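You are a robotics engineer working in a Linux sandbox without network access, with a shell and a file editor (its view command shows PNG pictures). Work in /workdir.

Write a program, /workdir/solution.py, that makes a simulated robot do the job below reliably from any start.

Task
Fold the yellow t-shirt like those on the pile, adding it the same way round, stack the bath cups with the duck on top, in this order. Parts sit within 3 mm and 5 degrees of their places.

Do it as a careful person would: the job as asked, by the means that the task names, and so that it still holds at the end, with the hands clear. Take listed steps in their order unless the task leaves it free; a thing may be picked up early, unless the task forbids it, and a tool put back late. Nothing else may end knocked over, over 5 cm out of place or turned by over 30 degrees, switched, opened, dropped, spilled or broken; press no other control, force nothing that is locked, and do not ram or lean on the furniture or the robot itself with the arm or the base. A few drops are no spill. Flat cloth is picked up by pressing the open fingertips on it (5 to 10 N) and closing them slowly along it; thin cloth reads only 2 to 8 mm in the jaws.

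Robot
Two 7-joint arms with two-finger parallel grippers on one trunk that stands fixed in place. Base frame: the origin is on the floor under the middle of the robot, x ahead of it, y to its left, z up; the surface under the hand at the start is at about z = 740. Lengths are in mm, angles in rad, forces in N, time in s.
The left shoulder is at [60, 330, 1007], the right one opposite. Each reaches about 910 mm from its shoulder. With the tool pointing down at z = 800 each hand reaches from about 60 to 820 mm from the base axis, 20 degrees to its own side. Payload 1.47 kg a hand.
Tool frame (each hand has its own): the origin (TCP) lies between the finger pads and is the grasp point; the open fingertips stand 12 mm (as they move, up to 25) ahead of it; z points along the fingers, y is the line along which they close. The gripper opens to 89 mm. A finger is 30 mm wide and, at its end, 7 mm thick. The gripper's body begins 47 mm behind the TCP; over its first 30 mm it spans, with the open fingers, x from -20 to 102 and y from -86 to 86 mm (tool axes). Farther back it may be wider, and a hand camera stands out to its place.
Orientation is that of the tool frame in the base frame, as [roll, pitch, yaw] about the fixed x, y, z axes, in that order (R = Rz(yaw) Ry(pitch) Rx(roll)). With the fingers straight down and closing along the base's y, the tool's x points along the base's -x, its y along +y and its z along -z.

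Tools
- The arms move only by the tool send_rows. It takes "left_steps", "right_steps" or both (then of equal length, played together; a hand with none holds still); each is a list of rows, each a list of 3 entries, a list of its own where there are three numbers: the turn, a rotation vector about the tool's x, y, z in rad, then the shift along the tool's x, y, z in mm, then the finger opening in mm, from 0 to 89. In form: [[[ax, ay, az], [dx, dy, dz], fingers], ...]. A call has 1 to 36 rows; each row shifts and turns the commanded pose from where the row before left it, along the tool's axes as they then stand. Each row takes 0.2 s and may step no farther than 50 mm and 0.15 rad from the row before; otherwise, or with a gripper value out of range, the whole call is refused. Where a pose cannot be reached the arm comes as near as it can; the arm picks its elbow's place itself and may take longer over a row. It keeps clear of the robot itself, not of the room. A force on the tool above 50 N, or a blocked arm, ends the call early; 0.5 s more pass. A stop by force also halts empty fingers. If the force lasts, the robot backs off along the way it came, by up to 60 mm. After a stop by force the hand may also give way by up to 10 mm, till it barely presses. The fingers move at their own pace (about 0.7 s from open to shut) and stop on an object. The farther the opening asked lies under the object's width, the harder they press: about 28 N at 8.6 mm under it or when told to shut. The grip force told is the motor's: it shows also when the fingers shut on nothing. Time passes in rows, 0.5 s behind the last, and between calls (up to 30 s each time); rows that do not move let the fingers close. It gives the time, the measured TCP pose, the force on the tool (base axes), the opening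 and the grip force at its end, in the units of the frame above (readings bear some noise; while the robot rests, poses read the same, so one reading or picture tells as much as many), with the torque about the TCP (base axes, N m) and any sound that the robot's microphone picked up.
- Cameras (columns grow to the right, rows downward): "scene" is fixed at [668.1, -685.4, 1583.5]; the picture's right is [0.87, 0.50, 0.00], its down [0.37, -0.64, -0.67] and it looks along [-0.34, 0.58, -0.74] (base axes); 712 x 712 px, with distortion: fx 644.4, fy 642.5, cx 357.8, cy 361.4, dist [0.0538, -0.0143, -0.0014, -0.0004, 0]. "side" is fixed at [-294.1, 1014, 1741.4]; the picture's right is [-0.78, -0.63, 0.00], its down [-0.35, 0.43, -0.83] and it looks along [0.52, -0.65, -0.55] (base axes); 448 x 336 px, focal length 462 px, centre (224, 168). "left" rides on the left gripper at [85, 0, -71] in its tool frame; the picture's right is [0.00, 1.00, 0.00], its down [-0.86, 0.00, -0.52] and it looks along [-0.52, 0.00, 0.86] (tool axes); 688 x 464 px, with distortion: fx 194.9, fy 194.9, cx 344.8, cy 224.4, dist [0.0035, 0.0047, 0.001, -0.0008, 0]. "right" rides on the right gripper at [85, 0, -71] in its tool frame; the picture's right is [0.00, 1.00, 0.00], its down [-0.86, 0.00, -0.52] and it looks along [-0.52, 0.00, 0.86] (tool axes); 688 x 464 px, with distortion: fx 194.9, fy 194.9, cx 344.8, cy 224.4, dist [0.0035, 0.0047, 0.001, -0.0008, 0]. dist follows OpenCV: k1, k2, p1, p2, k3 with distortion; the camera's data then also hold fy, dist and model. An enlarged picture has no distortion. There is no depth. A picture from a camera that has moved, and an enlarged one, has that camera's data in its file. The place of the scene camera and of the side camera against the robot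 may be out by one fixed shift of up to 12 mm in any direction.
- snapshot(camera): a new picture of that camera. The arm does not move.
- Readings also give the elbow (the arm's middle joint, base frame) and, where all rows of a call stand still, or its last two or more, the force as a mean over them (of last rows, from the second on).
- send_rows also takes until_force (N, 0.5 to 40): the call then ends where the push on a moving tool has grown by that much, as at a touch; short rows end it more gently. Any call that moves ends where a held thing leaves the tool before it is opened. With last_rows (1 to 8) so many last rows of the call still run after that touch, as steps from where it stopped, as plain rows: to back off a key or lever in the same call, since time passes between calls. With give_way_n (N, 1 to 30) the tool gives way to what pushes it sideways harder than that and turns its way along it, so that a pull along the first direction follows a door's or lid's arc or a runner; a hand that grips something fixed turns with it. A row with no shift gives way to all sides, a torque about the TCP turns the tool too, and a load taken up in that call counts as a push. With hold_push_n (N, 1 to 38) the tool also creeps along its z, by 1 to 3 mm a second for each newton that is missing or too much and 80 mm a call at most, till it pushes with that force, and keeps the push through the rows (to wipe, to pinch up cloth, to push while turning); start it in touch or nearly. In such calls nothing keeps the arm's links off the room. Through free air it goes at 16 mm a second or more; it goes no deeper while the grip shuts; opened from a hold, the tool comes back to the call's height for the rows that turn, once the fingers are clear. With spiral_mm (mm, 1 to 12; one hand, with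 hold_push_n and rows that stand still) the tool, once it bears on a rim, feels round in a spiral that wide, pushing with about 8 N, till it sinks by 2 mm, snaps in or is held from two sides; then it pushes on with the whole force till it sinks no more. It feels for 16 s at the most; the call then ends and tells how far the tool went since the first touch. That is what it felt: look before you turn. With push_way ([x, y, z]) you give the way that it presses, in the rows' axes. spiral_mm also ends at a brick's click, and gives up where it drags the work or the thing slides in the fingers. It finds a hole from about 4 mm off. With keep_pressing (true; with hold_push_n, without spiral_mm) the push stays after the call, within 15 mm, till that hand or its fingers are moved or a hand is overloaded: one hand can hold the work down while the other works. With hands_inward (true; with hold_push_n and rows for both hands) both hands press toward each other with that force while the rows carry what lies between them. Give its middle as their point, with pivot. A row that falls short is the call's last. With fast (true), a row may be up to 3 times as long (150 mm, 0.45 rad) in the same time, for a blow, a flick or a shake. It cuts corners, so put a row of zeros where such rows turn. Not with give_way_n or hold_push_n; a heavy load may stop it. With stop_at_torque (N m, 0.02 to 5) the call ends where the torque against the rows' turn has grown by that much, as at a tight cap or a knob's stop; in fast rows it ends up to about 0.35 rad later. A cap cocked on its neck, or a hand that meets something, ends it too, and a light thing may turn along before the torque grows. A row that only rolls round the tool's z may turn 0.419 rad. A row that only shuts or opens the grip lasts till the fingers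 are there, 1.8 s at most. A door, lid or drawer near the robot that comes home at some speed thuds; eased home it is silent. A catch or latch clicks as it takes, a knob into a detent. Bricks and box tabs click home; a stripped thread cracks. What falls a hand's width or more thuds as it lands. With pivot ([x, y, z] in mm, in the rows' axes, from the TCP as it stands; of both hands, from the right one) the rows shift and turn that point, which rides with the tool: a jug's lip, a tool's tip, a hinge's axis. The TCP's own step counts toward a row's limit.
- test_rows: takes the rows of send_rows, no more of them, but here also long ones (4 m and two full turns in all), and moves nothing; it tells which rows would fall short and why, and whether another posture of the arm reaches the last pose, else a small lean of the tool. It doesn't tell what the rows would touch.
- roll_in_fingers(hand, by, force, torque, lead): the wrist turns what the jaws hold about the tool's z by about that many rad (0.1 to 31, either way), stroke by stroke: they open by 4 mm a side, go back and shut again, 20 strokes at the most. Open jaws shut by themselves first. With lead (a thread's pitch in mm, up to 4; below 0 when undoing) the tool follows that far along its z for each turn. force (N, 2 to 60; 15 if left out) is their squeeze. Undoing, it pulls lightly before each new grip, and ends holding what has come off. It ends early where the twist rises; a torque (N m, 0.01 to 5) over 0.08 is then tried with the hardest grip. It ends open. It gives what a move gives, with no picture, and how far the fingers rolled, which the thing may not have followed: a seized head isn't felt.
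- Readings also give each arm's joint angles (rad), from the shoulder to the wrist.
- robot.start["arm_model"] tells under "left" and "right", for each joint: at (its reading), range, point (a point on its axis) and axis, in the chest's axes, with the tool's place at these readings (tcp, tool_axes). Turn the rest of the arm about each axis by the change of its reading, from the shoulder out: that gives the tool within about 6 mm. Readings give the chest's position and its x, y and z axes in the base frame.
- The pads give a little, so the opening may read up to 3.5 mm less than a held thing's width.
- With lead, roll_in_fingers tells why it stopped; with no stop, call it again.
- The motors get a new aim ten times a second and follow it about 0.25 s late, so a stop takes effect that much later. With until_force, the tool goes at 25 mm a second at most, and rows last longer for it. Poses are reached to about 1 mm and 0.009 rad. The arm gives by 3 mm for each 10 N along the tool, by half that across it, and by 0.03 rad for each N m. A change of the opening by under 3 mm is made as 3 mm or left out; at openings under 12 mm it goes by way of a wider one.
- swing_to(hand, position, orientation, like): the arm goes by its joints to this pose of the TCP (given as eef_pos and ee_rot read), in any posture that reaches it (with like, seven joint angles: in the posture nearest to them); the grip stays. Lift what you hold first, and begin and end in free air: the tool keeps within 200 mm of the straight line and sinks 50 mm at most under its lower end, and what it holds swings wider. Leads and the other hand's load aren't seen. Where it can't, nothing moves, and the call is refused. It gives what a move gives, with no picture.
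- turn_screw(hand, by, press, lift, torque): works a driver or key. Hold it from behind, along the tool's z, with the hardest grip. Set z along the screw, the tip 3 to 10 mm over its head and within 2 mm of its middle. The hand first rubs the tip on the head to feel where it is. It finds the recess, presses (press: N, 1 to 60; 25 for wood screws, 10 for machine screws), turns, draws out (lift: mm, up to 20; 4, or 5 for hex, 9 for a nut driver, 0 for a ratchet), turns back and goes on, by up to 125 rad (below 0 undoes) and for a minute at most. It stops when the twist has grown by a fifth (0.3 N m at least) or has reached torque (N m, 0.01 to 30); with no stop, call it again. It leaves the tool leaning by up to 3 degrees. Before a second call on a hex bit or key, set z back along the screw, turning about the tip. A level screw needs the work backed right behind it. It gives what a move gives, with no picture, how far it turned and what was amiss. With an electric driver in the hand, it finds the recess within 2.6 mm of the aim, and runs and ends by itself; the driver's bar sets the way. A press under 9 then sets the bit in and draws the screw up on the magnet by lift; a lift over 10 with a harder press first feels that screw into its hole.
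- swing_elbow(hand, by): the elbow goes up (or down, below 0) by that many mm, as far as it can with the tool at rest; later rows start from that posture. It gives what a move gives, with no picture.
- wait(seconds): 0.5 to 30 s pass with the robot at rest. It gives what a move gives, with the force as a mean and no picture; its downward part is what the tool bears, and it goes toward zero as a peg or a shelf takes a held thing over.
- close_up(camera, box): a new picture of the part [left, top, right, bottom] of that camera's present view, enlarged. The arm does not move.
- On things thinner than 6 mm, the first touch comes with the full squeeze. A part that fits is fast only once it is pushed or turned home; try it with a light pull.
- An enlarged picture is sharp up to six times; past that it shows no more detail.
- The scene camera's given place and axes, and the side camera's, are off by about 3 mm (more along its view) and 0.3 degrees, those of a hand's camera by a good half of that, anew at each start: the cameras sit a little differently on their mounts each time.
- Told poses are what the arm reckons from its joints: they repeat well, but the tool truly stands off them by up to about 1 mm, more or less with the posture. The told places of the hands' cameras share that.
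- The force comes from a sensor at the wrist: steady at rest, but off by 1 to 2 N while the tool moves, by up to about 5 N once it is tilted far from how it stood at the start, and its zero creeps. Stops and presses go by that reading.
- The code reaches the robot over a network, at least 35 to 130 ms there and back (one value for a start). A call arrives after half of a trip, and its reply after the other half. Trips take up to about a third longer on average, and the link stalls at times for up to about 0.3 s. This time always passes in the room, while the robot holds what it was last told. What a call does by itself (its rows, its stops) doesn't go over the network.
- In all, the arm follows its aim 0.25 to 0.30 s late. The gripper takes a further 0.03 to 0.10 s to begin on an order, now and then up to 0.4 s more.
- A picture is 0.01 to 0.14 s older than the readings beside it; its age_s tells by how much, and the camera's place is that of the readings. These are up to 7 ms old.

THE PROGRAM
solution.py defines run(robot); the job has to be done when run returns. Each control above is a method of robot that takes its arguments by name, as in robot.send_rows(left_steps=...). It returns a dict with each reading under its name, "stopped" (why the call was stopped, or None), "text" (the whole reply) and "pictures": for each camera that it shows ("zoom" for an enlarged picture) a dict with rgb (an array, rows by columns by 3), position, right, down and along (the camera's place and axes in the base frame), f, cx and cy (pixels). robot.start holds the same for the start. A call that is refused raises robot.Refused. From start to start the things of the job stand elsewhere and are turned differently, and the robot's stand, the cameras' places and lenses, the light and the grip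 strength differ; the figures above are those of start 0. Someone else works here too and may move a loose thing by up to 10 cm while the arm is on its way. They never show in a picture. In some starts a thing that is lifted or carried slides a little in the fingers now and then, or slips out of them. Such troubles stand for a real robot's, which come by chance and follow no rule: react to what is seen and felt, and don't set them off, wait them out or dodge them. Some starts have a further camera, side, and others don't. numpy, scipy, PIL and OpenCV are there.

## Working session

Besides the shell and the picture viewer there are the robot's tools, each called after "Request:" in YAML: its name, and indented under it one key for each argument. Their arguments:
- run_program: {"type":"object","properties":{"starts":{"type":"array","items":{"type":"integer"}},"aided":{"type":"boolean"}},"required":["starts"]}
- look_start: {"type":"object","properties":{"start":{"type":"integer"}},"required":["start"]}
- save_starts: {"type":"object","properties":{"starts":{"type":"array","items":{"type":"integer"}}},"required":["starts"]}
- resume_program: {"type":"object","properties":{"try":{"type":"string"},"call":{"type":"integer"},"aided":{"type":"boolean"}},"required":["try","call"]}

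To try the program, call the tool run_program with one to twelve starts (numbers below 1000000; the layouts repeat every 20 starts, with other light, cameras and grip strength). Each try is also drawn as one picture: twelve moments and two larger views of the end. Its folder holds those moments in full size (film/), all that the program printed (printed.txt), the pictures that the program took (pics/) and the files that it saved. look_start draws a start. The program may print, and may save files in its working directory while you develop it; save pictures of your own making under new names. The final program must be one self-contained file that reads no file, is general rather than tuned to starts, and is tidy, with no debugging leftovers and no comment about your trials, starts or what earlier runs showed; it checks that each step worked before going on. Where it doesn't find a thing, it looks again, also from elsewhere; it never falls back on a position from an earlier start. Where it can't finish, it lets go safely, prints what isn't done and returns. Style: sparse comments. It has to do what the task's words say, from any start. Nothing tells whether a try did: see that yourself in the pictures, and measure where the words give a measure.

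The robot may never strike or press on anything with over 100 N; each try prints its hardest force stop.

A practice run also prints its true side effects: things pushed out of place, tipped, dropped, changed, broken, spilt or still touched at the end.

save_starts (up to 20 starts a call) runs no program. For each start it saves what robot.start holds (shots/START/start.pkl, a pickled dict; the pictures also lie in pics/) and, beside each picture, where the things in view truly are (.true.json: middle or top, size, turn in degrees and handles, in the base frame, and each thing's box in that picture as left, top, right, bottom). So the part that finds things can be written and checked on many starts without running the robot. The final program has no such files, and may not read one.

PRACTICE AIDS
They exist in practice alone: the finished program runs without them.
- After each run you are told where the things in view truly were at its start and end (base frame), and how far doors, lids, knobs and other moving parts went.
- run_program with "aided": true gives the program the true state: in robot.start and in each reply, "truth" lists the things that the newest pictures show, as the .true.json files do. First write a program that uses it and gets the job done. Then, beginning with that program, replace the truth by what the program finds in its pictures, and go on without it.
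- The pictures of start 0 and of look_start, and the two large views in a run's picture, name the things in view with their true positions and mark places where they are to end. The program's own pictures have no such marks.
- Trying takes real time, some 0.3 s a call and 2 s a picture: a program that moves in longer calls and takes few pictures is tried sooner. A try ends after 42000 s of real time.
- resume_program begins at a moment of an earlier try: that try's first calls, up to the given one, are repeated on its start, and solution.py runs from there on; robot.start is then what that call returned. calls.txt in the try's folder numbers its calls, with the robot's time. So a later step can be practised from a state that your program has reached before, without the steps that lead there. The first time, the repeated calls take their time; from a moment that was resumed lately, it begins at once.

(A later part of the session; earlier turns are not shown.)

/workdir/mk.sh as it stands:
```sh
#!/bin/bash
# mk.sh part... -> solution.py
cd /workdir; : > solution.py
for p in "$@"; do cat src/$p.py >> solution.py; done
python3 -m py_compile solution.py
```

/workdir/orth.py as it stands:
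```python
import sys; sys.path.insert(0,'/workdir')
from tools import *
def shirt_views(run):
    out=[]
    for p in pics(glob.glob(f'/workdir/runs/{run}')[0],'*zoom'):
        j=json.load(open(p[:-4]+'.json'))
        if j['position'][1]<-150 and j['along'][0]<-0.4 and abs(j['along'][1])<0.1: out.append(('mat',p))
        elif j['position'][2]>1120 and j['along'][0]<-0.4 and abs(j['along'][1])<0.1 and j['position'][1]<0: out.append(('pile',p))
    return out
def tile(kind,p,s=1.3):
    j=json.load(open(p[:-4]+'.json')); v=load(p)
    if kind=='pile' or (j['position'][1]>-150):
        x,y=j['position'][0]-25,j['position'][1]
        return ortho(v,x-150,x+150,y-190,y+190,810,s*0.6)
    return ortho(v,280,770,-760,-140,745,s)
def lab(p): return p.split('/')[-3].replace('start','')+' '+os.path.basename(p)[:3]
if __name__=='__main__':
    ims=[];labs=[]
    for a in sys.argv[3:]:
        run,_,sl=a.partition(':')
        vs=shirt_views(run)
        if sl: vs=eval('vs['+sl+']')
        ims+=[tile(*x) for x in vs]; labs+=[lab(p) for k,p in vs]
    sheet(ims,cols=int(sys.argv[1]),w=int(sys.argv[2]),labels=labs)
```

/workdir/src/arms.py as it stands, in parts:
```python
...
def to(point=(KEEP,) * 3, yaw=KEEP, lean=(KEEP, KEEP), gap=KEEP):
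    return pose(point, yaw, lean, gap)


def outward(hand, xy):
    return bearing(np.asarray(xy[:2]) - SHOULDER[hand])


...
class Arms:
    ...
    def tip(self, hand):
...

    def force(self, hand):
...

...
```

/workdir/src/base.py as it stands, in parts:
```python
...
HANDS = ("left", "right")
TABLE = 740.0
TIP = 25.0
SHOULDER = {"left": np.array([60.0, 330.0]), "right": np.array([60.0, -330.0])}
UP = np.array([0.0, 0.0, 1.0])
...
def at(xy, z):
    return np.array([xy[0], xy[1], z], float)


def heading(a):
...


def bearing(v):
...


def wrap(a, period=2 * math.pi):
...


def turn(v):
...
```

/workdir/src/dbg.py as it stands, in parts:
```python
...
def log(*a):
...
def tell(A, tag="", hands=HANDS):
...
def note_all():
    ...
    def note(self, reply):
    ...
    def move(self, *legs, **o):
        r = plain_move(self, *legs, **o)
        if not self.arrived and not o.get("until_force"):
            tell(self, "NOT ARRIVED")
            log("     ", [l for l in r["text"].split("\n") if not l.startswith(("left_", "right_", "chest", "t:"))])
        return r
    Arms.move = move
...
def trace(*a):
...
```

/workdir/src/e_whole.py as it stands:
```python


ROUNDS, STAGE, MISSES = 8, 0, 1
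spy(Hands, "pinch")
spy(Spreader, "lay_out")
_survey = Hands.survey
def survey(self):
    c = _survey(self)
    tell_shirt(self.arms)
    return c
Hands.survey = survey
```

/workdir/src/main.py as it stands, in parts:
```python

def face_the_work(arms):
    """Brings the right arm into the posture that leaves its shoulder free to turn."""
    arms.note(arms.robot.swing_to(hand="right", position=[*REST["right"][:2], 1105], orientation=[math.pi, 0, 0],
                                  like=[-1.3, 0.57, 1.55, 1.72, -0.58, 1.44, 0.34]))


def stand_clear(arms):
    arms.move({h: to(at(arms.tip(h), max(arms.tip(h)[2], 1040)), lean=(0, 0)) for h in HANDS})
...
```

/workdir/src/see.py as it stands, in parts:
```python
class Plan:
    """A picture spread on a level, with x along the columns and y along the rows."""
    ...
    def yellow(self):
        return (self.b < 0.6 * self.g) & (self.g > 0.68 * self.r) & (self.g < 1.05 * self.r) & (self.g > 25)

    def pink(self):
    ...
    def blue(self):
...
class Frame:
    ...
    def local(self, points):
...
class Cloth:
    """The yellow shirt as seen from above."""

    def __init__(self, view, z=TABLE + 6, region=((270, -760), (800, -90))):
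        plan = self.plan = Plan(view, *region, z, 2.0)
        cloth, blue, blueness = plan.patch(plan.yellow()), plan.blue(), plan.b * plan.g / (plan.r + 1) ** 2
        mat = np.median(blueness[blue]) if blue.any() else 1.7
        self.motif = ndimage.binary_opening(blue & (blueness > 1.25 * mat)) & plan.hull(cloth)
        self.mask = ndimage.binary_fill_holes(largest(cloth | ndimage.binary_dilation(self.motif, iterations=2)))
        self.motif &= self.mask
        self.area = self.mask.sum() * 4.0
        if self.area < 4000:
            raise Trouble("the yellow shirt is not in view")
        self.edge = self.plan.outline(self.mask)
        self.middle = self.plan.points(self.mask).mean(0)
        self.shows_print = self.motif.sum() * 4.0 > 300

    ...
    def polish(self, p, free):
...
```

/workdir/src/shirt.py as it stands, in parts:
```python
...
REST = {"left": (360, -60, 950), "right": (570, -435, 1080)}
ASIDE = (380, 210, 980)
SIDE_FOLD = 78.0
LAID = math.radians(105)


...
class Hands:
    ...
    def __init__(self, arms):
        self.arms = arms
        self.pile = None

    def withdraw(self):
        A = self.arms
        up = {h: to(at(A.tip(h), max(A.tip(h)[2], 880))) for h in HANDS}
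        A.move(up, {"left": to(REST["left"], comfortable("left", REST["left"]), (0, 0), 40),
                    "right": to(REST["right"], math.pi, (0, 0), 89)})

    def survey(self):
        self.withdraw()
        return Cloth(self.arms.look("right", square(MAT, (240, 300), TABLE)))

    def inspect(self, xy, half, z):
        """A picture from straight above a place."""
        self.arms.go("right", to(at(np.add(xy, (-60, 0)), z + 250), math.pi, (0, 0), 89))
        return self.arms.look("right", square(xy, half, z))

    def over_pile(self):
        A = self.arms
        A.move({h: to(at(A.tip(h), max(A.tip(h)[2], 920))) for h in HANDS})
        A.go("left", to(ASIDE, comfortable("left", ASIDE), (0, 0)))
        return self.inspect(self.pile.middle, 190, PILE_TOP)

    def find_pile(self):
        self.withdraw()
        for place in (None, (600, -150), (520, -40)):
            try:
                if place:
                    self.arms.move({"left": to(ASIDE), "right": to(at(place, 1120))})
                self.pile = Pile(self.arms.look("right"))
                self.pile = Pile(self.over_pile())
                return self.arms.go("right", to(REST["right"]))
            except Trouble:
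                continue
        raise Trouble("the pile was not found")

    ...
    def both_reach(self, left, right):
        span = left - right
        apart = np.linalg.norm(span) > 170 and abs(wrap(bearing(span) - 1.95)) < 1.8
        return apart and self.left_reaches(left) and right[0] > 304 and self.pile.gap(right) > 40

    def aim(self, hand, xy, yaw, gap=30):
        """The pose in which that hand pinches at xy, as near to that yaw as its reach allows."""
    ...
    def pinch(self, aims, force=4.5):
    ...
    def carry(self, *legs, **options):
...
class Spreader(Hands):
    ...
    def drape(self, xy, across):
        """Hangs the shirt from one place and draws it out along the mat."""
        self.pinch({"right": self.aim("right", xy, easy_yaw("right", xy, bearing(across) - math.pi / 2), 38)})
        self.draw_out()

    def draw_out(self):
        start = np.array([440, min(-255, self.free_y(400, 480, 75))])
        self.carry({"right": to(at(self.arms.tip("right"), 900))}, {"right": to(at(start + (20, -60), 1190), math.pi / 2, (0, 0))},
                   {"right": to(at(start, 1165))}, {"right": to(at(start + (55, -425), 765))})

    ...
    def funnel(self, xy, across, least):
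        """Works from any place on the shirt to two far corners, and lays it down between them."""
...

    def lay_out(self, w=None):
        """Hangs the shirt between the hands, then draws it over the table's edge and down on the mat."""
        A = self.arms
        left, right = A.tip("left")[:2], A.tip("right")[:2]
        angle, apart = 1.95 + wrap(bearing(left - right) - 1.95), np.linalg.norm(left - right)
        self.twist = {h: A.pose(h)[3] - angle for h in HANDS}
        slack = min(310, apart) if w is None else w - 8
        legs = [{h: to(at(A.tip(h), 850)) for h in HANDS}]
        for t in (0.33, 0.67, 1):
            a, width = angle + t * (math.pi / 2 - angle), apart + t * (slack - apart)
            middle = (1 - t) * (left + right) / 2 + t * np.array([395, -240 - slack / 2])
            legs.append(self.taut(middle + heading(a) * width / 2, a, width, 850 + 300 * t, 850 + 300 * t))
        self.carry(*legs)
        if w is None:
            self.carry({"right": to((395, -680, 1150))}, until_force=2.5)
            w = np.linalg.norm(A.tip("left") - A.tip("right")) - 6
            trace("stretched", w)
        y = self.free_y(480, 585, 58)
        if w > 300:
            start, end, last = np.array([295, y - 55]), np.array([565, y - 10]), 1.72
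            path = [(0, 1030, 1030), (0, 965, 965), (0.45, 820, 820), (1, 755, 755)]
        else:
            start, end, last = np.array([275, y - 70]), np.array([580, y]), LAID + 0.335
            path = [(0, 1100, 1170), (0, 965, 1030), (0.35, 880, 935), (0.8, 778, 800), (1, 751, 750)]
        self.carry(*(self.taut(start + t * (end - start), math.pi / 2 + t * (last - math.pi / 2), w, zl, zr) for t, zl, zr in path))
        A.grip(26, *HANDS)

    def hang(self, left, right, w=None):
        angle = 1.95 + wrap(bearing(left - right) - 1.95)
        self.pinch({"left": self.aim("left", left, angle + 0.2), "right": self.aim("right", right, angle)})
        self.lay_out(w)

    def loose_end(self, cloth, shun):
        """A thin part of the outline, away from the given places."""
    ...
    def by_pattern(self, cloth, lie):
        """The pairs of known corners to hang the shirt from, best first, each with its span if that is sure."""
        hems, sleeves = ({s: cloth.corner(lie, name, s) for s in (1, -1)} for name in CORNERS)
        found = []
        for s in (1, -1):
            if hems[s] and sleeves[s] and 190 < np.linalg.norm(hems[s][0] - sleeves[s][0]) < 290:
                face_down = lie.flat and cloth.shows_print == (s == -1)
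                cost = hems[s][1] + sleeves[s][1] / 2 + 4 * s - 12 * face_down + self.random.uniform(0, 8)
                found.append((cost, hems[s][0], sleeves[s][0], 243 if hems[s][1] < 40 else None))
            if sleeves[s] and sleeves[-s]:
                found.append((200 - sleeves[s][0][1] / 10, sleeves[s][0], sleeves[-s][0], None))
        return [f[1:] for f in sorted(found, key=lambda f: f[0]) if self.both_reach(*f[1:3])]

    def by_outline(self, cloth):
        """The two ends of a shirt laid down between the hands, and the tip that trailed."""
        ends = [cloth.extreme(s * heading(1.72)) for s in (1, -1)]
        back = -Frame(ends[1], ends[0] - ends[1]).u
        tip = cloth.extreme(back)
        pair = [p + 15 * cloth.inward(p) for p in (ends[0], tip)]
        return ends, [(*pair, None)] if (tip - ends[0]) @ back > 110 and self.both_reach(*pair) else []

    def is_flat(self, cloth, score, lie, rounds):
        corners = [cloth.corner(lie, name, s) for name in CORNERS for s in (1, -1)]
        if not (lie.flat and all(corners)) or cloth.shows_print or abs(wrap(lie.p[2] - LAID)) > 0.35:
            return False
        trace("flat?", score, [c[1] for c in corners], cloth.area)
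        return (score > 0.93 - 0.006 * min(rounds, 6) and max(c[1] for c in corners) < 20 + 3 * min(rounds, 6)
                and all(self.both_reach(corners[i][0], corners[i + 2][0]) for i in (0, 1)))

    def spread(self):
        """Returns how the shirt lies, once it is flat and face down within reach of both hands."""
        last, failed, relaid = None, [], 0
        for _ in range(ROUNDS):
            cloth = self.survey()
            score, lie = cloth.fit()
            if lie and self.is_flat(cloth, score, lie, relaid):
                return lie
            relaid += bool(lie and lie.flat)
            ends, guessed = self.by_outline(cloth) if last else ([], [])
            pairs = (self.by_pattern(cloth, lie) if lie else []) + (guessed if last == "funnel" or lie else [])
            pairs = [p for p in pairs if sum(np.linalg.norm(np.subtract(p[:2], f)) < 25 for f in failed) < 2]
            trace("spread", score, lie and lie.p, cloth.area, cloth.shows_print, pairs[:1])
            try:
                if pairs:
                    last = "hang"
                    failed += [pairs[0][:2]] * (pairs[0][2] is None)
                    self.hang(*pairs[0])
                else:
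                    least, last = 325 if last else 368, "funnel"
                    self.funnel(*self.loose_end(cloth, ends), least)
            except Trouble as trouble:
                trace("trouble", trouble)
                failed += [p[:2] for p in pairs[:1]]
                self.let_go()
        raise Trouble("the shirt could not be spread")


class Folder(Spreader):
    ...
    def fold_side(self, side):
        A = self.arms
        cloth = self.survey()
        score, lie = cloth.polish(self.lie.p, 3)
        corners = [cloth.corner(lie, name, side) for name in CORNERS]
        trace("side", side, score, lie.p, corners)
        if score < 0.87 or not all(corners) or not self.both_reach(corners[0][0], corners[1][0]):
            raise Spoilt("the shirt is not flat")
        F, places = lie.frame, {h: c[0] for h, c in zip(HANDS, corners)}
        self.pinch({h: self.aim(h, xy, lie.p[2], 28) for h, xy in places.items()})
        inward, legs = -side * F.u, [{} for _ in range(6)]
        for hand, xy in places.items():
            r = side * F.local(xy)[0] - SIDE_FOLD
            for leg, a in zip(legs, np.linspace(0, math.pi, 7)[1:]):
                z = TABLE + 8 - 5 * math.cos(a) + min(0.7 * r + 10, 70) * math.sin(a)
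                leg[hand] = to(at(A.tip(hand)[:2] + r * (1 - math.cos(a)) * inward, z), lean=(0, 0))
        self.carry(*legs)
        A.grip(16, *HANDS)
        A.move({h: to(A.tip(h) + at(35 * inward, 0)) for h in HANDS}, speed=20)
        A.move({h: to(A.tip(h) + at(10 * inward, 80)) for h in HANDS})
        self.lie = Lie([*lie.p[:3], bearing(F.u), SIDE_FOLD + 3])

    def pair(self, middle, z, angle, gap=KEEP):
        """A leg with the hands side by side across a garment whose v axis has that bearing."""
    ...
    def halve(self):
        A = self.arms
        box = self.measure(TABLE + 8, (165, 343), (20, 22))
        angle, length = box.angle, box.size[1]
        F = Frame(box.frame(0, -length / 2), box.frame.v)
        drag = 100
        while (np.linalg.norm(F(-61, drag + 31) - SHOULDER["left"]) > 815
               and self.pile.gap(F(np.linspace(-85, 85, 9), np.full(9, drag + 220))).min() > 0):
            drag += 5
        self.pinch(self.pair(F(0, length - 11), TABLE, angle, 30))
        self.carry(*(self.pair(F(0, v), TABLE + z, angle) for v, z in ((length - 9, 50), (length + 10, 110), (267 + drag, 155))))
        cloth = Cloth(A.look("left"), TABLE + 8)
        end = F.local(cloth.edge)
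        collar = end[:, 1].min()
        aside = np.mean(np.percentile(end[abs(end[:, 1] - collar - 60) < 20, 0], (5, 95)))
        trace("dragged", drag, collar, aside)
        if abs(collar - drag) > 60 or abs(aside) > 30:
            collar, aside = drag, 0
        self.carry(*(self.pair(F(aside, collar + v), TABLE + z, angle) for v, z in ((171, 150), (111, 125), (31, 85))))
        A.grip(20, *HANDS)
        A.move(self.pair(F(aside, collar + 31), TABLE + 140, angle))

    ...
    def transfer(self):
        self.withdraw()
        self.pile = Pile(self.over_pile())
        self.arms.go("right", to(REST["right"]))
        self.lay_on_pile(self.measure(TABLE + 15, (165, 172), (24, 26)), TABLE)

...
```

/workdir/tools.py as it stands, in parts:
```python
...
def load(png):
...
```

View /workdir/v/a.jpg

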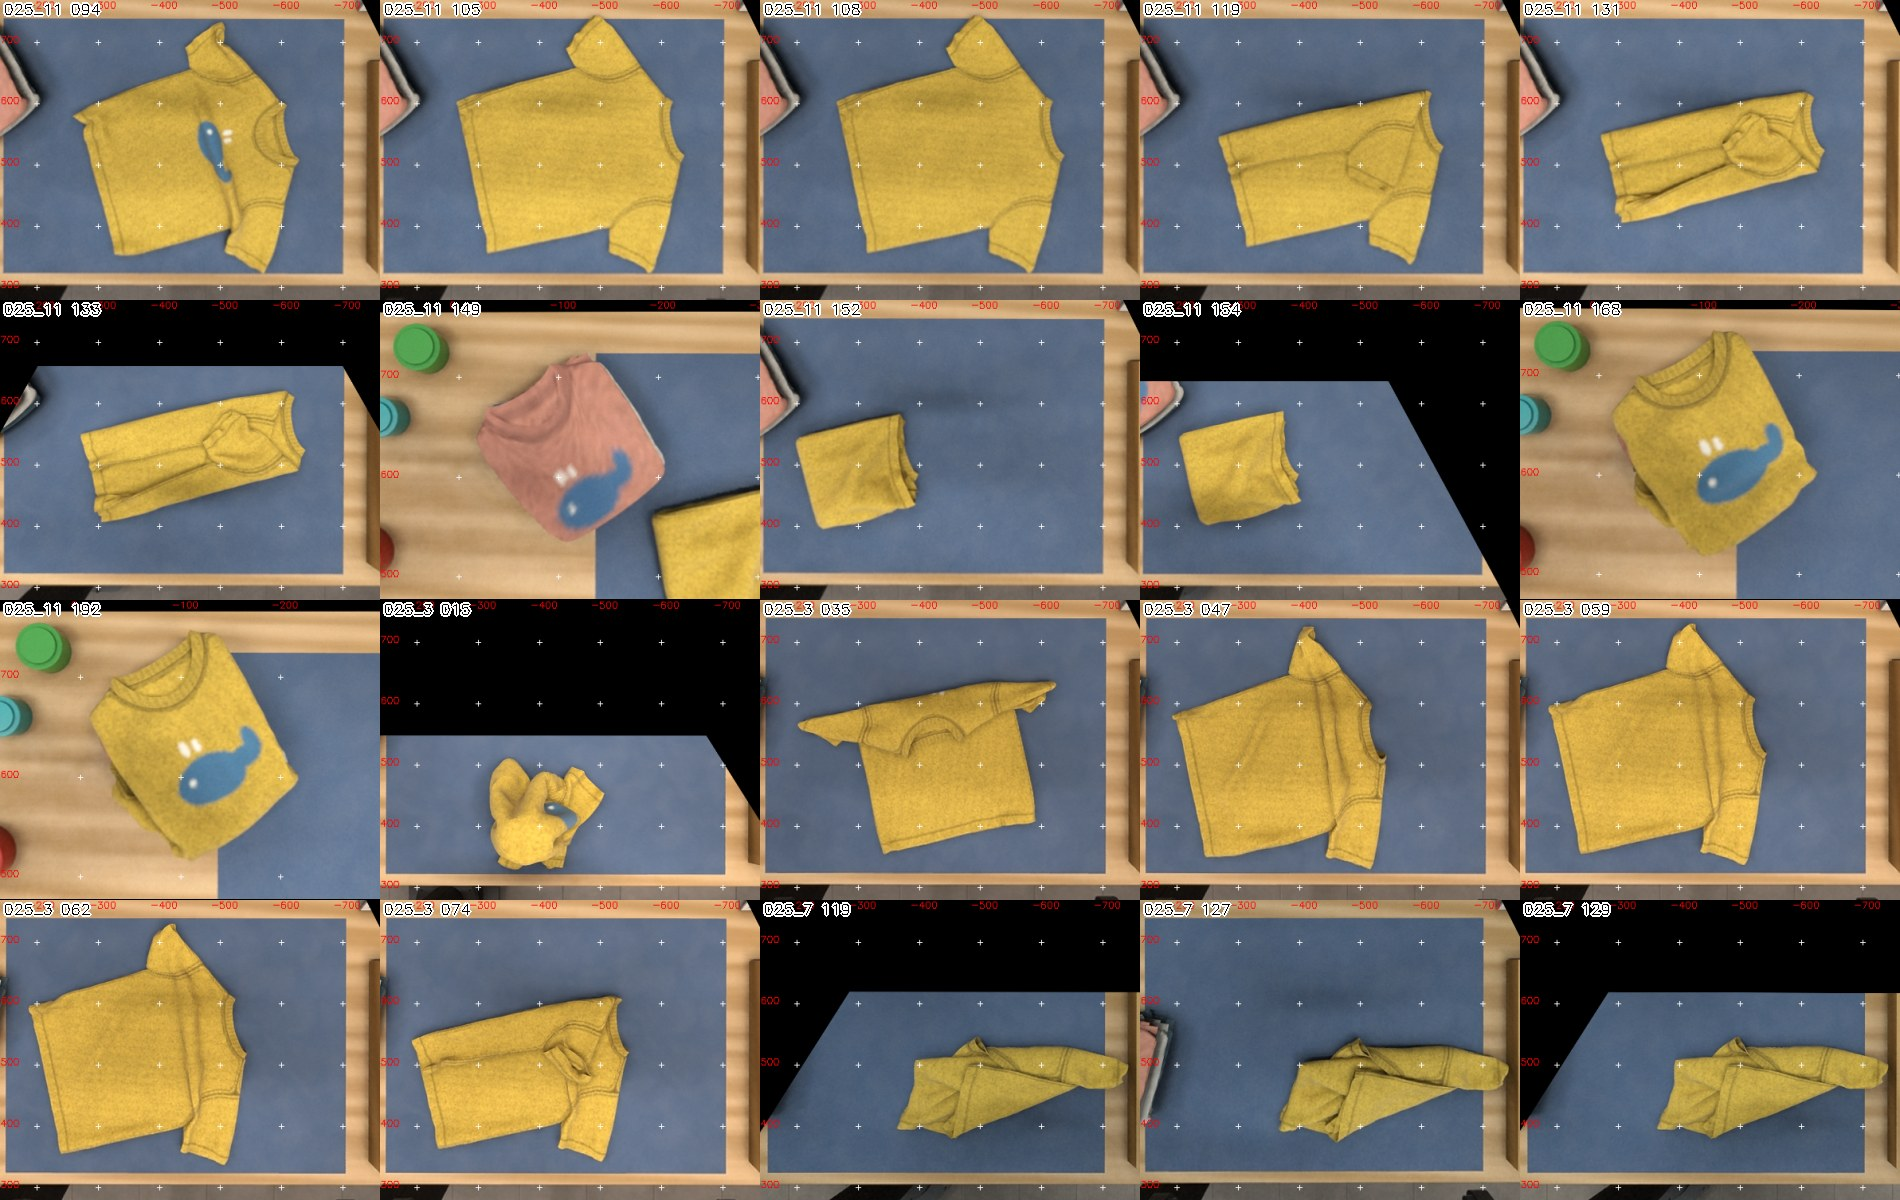

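```bash
cd /workdir; for s in 11 3; do echo == $s; grep -E "shirt \[|pinch|# side|# box|# drag" runs/025_start$s/log.txt | awk '/# side 1/{if(!p)print prev; p=1} p{print} {prev=$0}' | head -16 | cut -c1-190; done
cat > /tmp/col.py <<'E'
import sys; sys.path.insert(0,'/workdir')
from orth import *
exec(open('/workdir/src/see.py').read())
for r in sorted(glob.glob('/workdir/runs/025*')+glob.glob('/workdir/runs/022*')):
    for k,p in shirt_views(os.path.basename(r)):
        j=json.load(open(p[:-4]+'.json'))
        if not(j['position'][2]>1100 and abs(j['position'][1]+435)<30): continue
        v=load(p); P=Plan(v,(270,-760),(800,-110),745,2.0)
        rg=np.log((P.r+3)/(P.g+3)); bg=np.log((P.b+3)/(P.g+3))
        X,Y=P.grid[...,0],P.grid[...,1]
        wood=(Y<-712)&(Y>-738)&(X>330)&(X<740); mat=(X>640)&(X<720)&(Y>-690)&(Y<-300)
        yel=ndimage.binary_erosion((bg<-0.3)&(X>325)&(X<735)&(Y>-700)&(Y<-240),iterations=4)
        f=lambda m:np.percentile(rg[m],(2,50,98)).round(2).tolist()+np.percentile(bg[m],(2,50,98)).round(2).tolist()
        print(os.path.basename(r)[:11].ljust(11),'wood',f(wood),'yel',f(yel),'mat',f(mat)[1::3]); break
E
python3 /tmp/col.py
```

```text
== 11
   shirt [[356, -318, 743], [595, -272, 746], [742, -501, 747], [340, -589, 748]] neck [558.0, -617.0, 742.0] open 1.0 top 755.0
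  # side 1 0.94 [521, -453, 1.78, 0.0, 999] [[[596, -281], 2.75], [[729, -491], 6.48]]
[1772|223.3] pinch L[ 597 -290  750] y1.78 l0.54 o2.4 f[1.2 0.5 2.5] R[ 729 -491  743] y1.78 l0.00 o2.7 f[-0.6  0.   2.6]
   shirt [[366, -317, 742], [488, -298, 754], [464, -554, 750], [354, -589, 748]] neck [572.0, -615.0, 742.0] open 0.72 top 758.0
  # side -1 0.9 [512, -449, 1.84, 0.21, 81] [[[385, -325], 19], [[360, -576], 9.5]]
[1938|246.2] pinch L[ 386 -328  744] y1.84 l0.09 o4.4 f[ 0.3 -0.1  2. ] R[ 360 -576  743] y1.83 l0.01 o2.0 f[0.  0.2 0.9]
   shirt [[428, -303, 757], [491, -300, 756], [494, -544, 760], [581, -529, 757]] neck [565.0, -619.0, 742.0] open 0.51 top 767.0
  # box [522, -455] 105 [146, 349] 0.93 False
[2072|268.7] pinch L[ 421 -313  748] y3.40 l0.42 o2.0 f[-0.8  0.8  1.4] R[ 540 -282  745] y3.39 l0.20 o2.4 f[-0.5 -1.2  3.7]
  # dragged 230 242 16
   shirt [[459, -400, 747], [537, -378, 744], [445, -309, 756], [535, -288, 755]] neck [525.0, -378.0, 742.0] open 0.26 top 785.0
  # box [495, -304] 103 [153, 168] 0.95 False
[2264|302.4] pinch L[ 419 -251  749] y3.37 l0.43 o4.8 f[-0.6  0.7  2.3] R[ 539 -224  749] y3.36 l0.20 o6.8 f[-0.9 -2.   7.3]
== 3
   shirt [[360, -242, 751], [596, -195, 742], [728, -424, 753], [350, -507, 750]] neck [564.0, -519.0, 743.0] open 0.92 top 763.0
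  # side 1 0.94 [517, -373, 1.81, 0.0, 999] [[[588, -203], 2.06], [[715, -419], 14]]
[1130|132.0] pinch L[ 590 -208  745] y1.81 l0.19 o3.2 f[-0.2  0.6  2.2] R[ 716 -419  745] y1.81 l0.00 o3.6 f[-0.1  0.2  2.1]
   shirt [[369, -237, 751], [500, -216, 756], [481, -479, 753], [356, -502, 750]] neck [564.0, -525.0, 742.0] open 0.69 top 768.0
  # side -1 0.9 [508, -370, 1.81, 0.24, 81] [[[381, -246], 15], [[362, -494], 19]]
[1309|155.4] pinch L[ 381 -246  743] y1.81 l0.00 o3.6 f[1.1 0.3 1.4] R[ 362 -494  742] y1.81 l0.01 o3.2 f[0.2 1.2 2.8]
   shirt [[444, -222, 760], [488, -216, 756], [476, -478, 753], [575, -447, 750]] neck [553.0, -526.0, 742.0] open 0.47 top 770.0
  # box [510, -375] 103 [139, 341] 0.93 False
   shirt [[444, -222, 760], [488, -216, 756], [476, -478, 753], [575, -447, 750]] neck [553.0, -526.0, 742.0] open 0.47 top 770.0
[1404|174.5] pinch L[360 -60 950] y2.23 l0.01 o40.4 f[-0.1  0.2 -0.1] R[ 591 -518  744] y3.65 l0.01 o2.4 f[-0.8  0.9  3.3]
[1529|193.8] pinch L[360 -60 949] y2.11 l0.01 o40.4 f[-0.2  0.2 -0.2] R[ 417 -397  745] y3.41 l0.00 o2.8 f[ 0.6 -0.8  2.5]
[1672|213.0] pinch L[360 -61 951] y2.12 l0.00 o40.4 f[ 0.   0.1 -0.1] R[ 423 -387  744] y3.38 l0.00 o2.4 f[-0.6  0.   3.7]
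[1826|229.1] pinch L[ 370 -399  744] y1.97 l0.32 o5.2 f[1.  1.  2.4] R[ 494 -680  763] y1.57 l0.01 o2.4 f[-0.6  0.2 -0.4]
   shirt [[561, -211, 751], [502, -257, 742], [504, -524, 755], [443, -433, 742]] neck [599.0, -559.0, 751.0] open 0.45 top 774.0
[2026|254.3] pinch L[ 570 -227  744] y1.52 l0.25 o4.8 f[0.5 0.7 2.3] R[ 459 -429  742] y1.08 l0.01 o4.4 f[-0.5 -0.1  2.9]
   shirt [[573, -209, 773], [430, -220, 748], [357, -451, 750], [754, -424, 753]] neck [562.0, -510.0, 747.0] open 0.86 top 773.0
022_start0  wood [0.21, 0.24, 0.28, -0.48, -0.41, -0.36] yel [0.18, 0.22, 0.41, -1.54, -0.9, -0.69] mat [-0.13, 0.13]
022_start13 wood [0.21, 0.26, 0.29, -0.46, -0.38, -0.33] yel [0.15, 0.24, 0.39, -1.26, -0.85, -0.58] mat [-0.1, 0.13]
022_start3  wood [0.21, 0.24, 0.28, -0.42, -0.35, -0.3] yel [0.21, 0.23, 0.28, -0.94, -0.86, -0.69] mat [-0.13, 0.18]
022_start5  wood [0.17, 0.19, 0.23, -0.42, -0.35, -0.31] yel [0.15, 0.17, 0.26, -1.1, -0.84, -0.65] mat [-0.18, 0.18]
025_start0  wood [0.21, 0.24, 0.28, -0.48, -0.41, -0.36] yel [0.15, 0.22, 0.4, -1.48, -0.9, -0.69] mat [-0.13, 0.13]
025_start10 wood [0.17, 0.21, 0.24, -0.38, -0.31, -0.27] yel [0.11, 0.19, 0.35, -1.31, -0.78, -0.57] mat [-0.15, 0.19]
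025_start11 wood [0.19, 0.21, 0.26, -0.41, -0.34, -0.29] yel [0.18, 0.2, 0.24, -0.92, -0.85, -0.68] mat [-0.16, 0.19]
025_start13 wood [0.14, 0.26, 0.29, -0.45, -0.38, -0.33] yel [0.06, 0.24, 0.39, -1.2, -0.84, -0.57] mat [-0.1, 0.13]
025_start17 wood [0.13, 0.16, 0.2, -0.4, -0.32, -0.28] yel [0.1, 0.13, 0.26, -1.22, -0.81, -0.53] mat [-0.23, 0.22]
025_start3  wood [0.21, 0.24, 0.28, -0.43, -0.35, -0.31] yel [0.21, 0.23, 0.28, -0.94, -0.87, -0.69] mat [-0.13, 0.18]
025_start5  wood [0.17, 0.19, 0.23, -0.42, -0.35, -0.31] yel [0.15, 0.17, 0.26, -1.09, -0.84, -0.65] mat [-0.18, 0.18]
025_start7  wood [0.14, 0.17, 0.24, -0.43, -0.32, -0.27] yel [0.13, 0.15, 0.32, -1.45, -0.81, -0.62] mat [-0.21, 0.21]
```

```bash
cd /workdir; python3 - <<'E'
def sub(path, *pairs):
    s=open(path).read()
    for a,b in pairs:
        assert s.count(a)==1,(a,s.count(a))
        s=s.replace(a,b)
    open(path,'w').write(s)
sub('src/see.py',
('''        return (self.b < 0.6 * self.g) & (self.g > 0.68 * self.r) & (self.g < 1.05 * self.r) & (self.g > 25)
''','''        warm, blue = (self.g > 0.68 * self.r) & (self.g < 1.05 * self.r) & (self.g > 25), self.b / (self.g + 1e-3)
        sure = warm & (blue < 0.54)
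        return warm & (blue < 1.32 * np.median(blue[sure])) if sure.any() else sure
'''),
("region=((270, -760), (800, -90))","region=((270, -742), (800, -90))"))
sub('src/shirt.py',
('SIDE_FOLD = 78.0\n','SIDE_FOLD = 78.0\nRIGHT_POSTURE = [-1.24, 0.76, 1.7, 1.39, -0.78, 1.79, 0.3]\n'),
('''        self.pile = None

''','''        self.pile = None
        self.postures = {"right": RIGHT_POSTURE}

'''),
('''                    "right": to(REST["right"], math.pi, (0, 0), 89)})

    def survey''','''                    "right": to(REST["right"], math.pi, (0, 0), 89)})
        for hand in HANDS:
            joints = A.state[hand + "_joint angles"]
            drift = np.subtract(joints, self.postures.setdefault(hand, joints))
            if abs(drift[[0, 2]]).max() > 0.6 or abs(drift[1]) > 0.2:
                trace("drift", hand, drift)
                self.take_posture(hand)

    def take_posture(self, hand):
        """Swings an arm to its place of rest, with its elbow away from the other arm."""
        yaw = 0 if hand == "right" else outward(hand, REST[hand])
        self.arms.note(self.arms.robot.swing_to(hand=hand, position=(REST[hand] + TIP * UP).tolist(),
                                                orientation=[math.pi, 0, yaw], like=list(self.postures[hand])))

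    def survey'''),
('''    def find_pile(self):
        self.withdraw()
''','''    def find_pile(self):
        self.take_posture("right")
        self.withdraw()
'''),
("abs(wrap(bearing(span) - 1.95)) < 1.8","abs(wrap(bearing(span) - 2.25)) < 2.1"),
("1190), math.pi / 2, (0, 0))}","1190), math.pi, (0, 0))}"),
('''        self.draw_out()

    def draw_out(self):
''',''),
("def lay_out(self, w=None):","def lay_out(self):"),
("slack = min(310, apart) if w is None else w - 8","slack = min(310, apart - 8)"),
('''        if w is None:
            self.carry({"right": to((395, -680, 1150))}, until_force=2.5)
            w = np.linalg.norm(A.tip("left") - A.tip("right")) - 6
            trace("stretched", w)
''','''        self.carry({"right": to((395, -680, 1150))}, until_force=2.5)
        w = 0.965 * np.linalg.norm(A.tip("left") - A.tip("right"))
        trace("stretched", w)
'''),
('''    def hang(self, left, right, w=None):
        angle = 1.95 + wrap(bearing(left - right) - 1.95)
        self.pinch({"left": self.aim("left", left, angle + 0.2), "right": self.aim("right", right, angle)})
        self.lay_out(w)
''','''    def hang(self, left, right):
        """Where the arms would cross, the right hand first takes its corner out of the way."""
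        angle = 2.25 + wrap(bearing(left - right) - 2.25)
        if angle > 2.8:
            self.pinch({"right": self.aim("right", right, angle)})
            radius = min(235, np.linalg.norm(left - right) - 15)
            self.carry(*({"right": to(at(left - radius * heading(a), 815), a)} for a in np.linspace(angle, 2.5, 4)))
            self.pinch({"left": self.aim("left", left, 2.7)})
        else:
            self.pinch({"left": self.aim("left", left, angle + 0.2), "right": self.aim("right", right, angle)})
        self.lay_out()
'''),
('''best first, each with its span if that is sure."""''','''best first."""'''),
("found.append((cost, hems[s][0], sleeves[s][0], 243 if hems[s][1] < 40 else None))","found.append((cost, hems[s][0], sleeves[s][0]))"),
("sleeves[s][0], sleeves[-s][0], None))","sleeves[s][0], sleeves[-s][0]))"),
("if self.both_reach(*f[1:3])]","if self.both_reach(*f[1:])]"),
("return ends, [(*pair, None)] if","return ends, [pair] if"),
('''        return (score > 0.93 - 0.006 * min(rounds, 6) and max(c[1] for c in corners) < 20 + 3 * min(rounds, 6)
''','''        lenience = min(rounds, 6)
        return (score > 0.925 - 0.005 * lenience and cloth.area > 90500 - 900 * lenience and max(c[1] for c in corners) < 20 + 3 * lenience
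'''),
("last, failed, relaid = None, [], 0","last, failed, missed, relaid = None, [], [], 0"),
("np.subtract(p[:2], f)","np.subtract(p, f)"),
('''                    failed += [pairs[0][:2]] * (pairs[0][2] is None)
''','''                    failed += [] if lie and lie.flat else pairs[:1]
'''),
('''                    self.funnel(*self.loose_end(cloth, ends), least)
''','''                    xy, across = self.loose_end(cloth, ends + missed[-3:])
                    missed.append(xy)
                    self.funnel(xy, across, least)
                missed = []
'''),
("failed += [p[:2] for p in pairs[:1]]","failed += pairs[:1]"),
("score, lie = cloth.polish(self.lie.p, 3)","score, lie = cloth.polish(self.lie.p, 3 if self.lie.flat else 5)"),
('''        inward, legs = -side * F.u, [{} for _ in range(6)]
''','''        inward, legs = -side * F.u, [{} for _ in range(6)]
        line = SIDE_FOLD + 11 if lie.flat else np.clip(lie.p[4], SIDE_FOLD - 6, SIDE_FOLD + 6) + 2
'''),
("r = side * F.local(xy)[0] - SIDE_FOLD","r = max(15, side * F.local(xy)[0] - line)"),
("bearing(F.u), SIDE_FOLD + 3])","bearing(F.u), SIDE_FOLD])"),
("(165, 343), (20, 22))","(158, 345), (24, 22))"),
('''F(-61, drag + 31) - SHOULDER["left"]) > 815''','''F(-61, drag - 15) - SHOULDER["left"]) > 815'''),
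("np.full(9, drag + 220)","np.full(9, drag + 215)"),
("((171, 150), (111, 125), (31, 85))","((171, 150), (111, 130), (40, 100), (-15, 58))"),
("A.move(self.pair(F(aside, collar + 31), TABLE + 140, angle))","A.move(self.pair(F(aside, collar - 15), TABLE + 130, angle))"),
("(165, 172), (24, 26))","(160, 178), (26, 28))"),
)
sub('src/main.py',('''def face_the_work(arms):
    """Brings the right arm into the posture that leaves its shoulder free to turn."""
    arms.note(arms.robot.swing_to(hand="right", position=[*REST["right"][:2], 1105], orientation=[math.pi, 0, 0],
                                  like=[-1.3, 0.57, 1.55, 1.72, -0.58, 1.44, 0.34]))


''',''),("        face_the_work(arms)\n",""))
sub('src/dbg.py',('''            tell(self, "NOT ARRIVED")
''','''            tell(self, "NOT ARRIVED")
            joints(self)
'''))
E
cat > sub.py <<'E'
def sub(path, *pairs):
    path='/workdir/src/'+path+'.py'
    s=open(path).read()
    for a,b in pairs:
        assert s.count(a)==1,(a,s.count(a))
        s=s.replace(a,b)
    open(path,'w').write(s)
E
cp src/e_whole.py src/e.py; sed -i 's/ROUNDS, STAGE, MISSES = 8, 0, 1/ROUNDS, STAGE, MISSES = 9, 0, 1/' src/e.py; ./mk.sh base arms see toysee dbg shirt toys main e; sed -n '/def drape/,/def far_end/p' src/shirt.py; grep -n "1.95" src/shirt.py; python3 - <<'E'
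import sys; sys.path.insert(0,'/workdir')
from orth import *
exec(open('/workdir/src/see.py').read())
for r,n in (('025_start7','127'),('025_start7','129'),('025_start11','105'),('025_start11','119'),('025_start3','059'),('025_start3','074')):
    c=Cloth(load(glob.glob(f'/workdir/runs/{r}/pics/{n}_zoom.png')[0])); print(r,n,c.area,c.edge.min(0),c.edge.max(0))
    if n=='119': s,l=c.polish([521,-453,1.78,0.21,78],5); print(s,l.p.round(2).tolist())
    if n=='074': s,l=c.polish([517,-373,1.81,0.24,78],5); print(s,l.p.round(2).tolist())
E
```

```text
    def drape(self, xy, across):
        """Hangs the shirt from one place and draws it out along the mat."""
        self.pinch({"right": self.aim("right", xy, easy_yaw("right", xy, bearing(across) - math.pi / 2), 38)})
        start = np.array([440, min(-255, self.free_y(400, 480, 75))])
        self.carry({"right": to(at(self.arms.tip("right"), 900))}, {"right": to(at(start + (20, -60), 1190), math.pi, (0, 0))},
                   {"right": to(at(start, 1165))}, {"right": to(at(start + (55, -425), 765))})

    def far_end(self):
189:        angle, apart = 1.95 + wrap(bearing(left - right) - 1.95), np.linalg.norm(left - right)
025_start7 127 33684.0 [ 380. -742.] [ 542. -370.]
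025_start7 129 33336.0 [ 384. -742.] [ 544. -368.]
025_start11 105 94112.0 [ 330. -632.] [ 744. -268.]
025_start11 119 66344.0 [ 344. -630.] [ 620. -270.]
0.9587432182674537 [529.54, -447.12, 1.83, 0.21, 57.0]
025_start3 059 86916.0 [ 342. -538.] [ 730. -190.]
025_start3 074 64352.0 [ 348. -542.] [ 612. -194.]
0.9628980603057586 [523.94, -366.86, 1.83, 0.22, 60.0]
```

```bash
cd /workdir; python3 - <<'E'
from sub import sub
sub('shirt',
('''        line = SIDE_FOLD + 11 if lie.flat else np.clip(lie.p[4], SIDE_FOLD - 6, SIDE_FOLD + 6) + 2
        for hand, xy in places.items():
''','''        lines = (82, 96) if lie.flat else np.clip(lie.p[4], SIDE_FOLD - 4, SIDE_FOLD + 6) + np.array([-1, 7])
        for (hand, xy), line in zip(places.items(), lines):
'''),
("SIDE_FOLD = 78.0","SIDE_FOLD = 74.0"),
("(158, 345), (24, 22))","(156, 345), (22, 22))"))
sub('dbg',('''f{A.force(h)}"
''','''f{A.force(h)}"
    out += f" e{int(s['right_elbow'][1])}"
'''))
E
./mk.sh base arms see toysee dbg shirt toys main e; cat > digest.sh <<'E'
#!/bin/bash
# digest.sh RUN [width]: the cloth decisions of each try
cd /workdir; for d in runs/$1_*; do echo "== ${d#runs/} $(tail -1 $d/calls.txt | cut -d' ' -f2)s"; grep -E "#|NOT ARR|STOP" $d/log.txt | grep -vE "measure|# survey|grasp|seat|# off" | sed -E 's/  # //; s/, / /g; s/ f\[[^]]*\]//g; s/^spread ([0-9.]+) (None|\[[^]]*\]) ([0-9]+)[0-9]{3} (.)[a-z]+/sp \1 A\3 \4/; s/far end \[[^]]*\]/fe/; s/stretched/w/; s/\[\[\[/[/; s/\]\]\]/]/' | cut -c1-${2:-110} | awk '{ if ($1=="fe"||$1=="w") printf " | %s",$0; else printf "\n%s",$0 } END{print ""}' | tail -n +2; done
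E
chmod +x digest.sh
```

```text
(no output)
```

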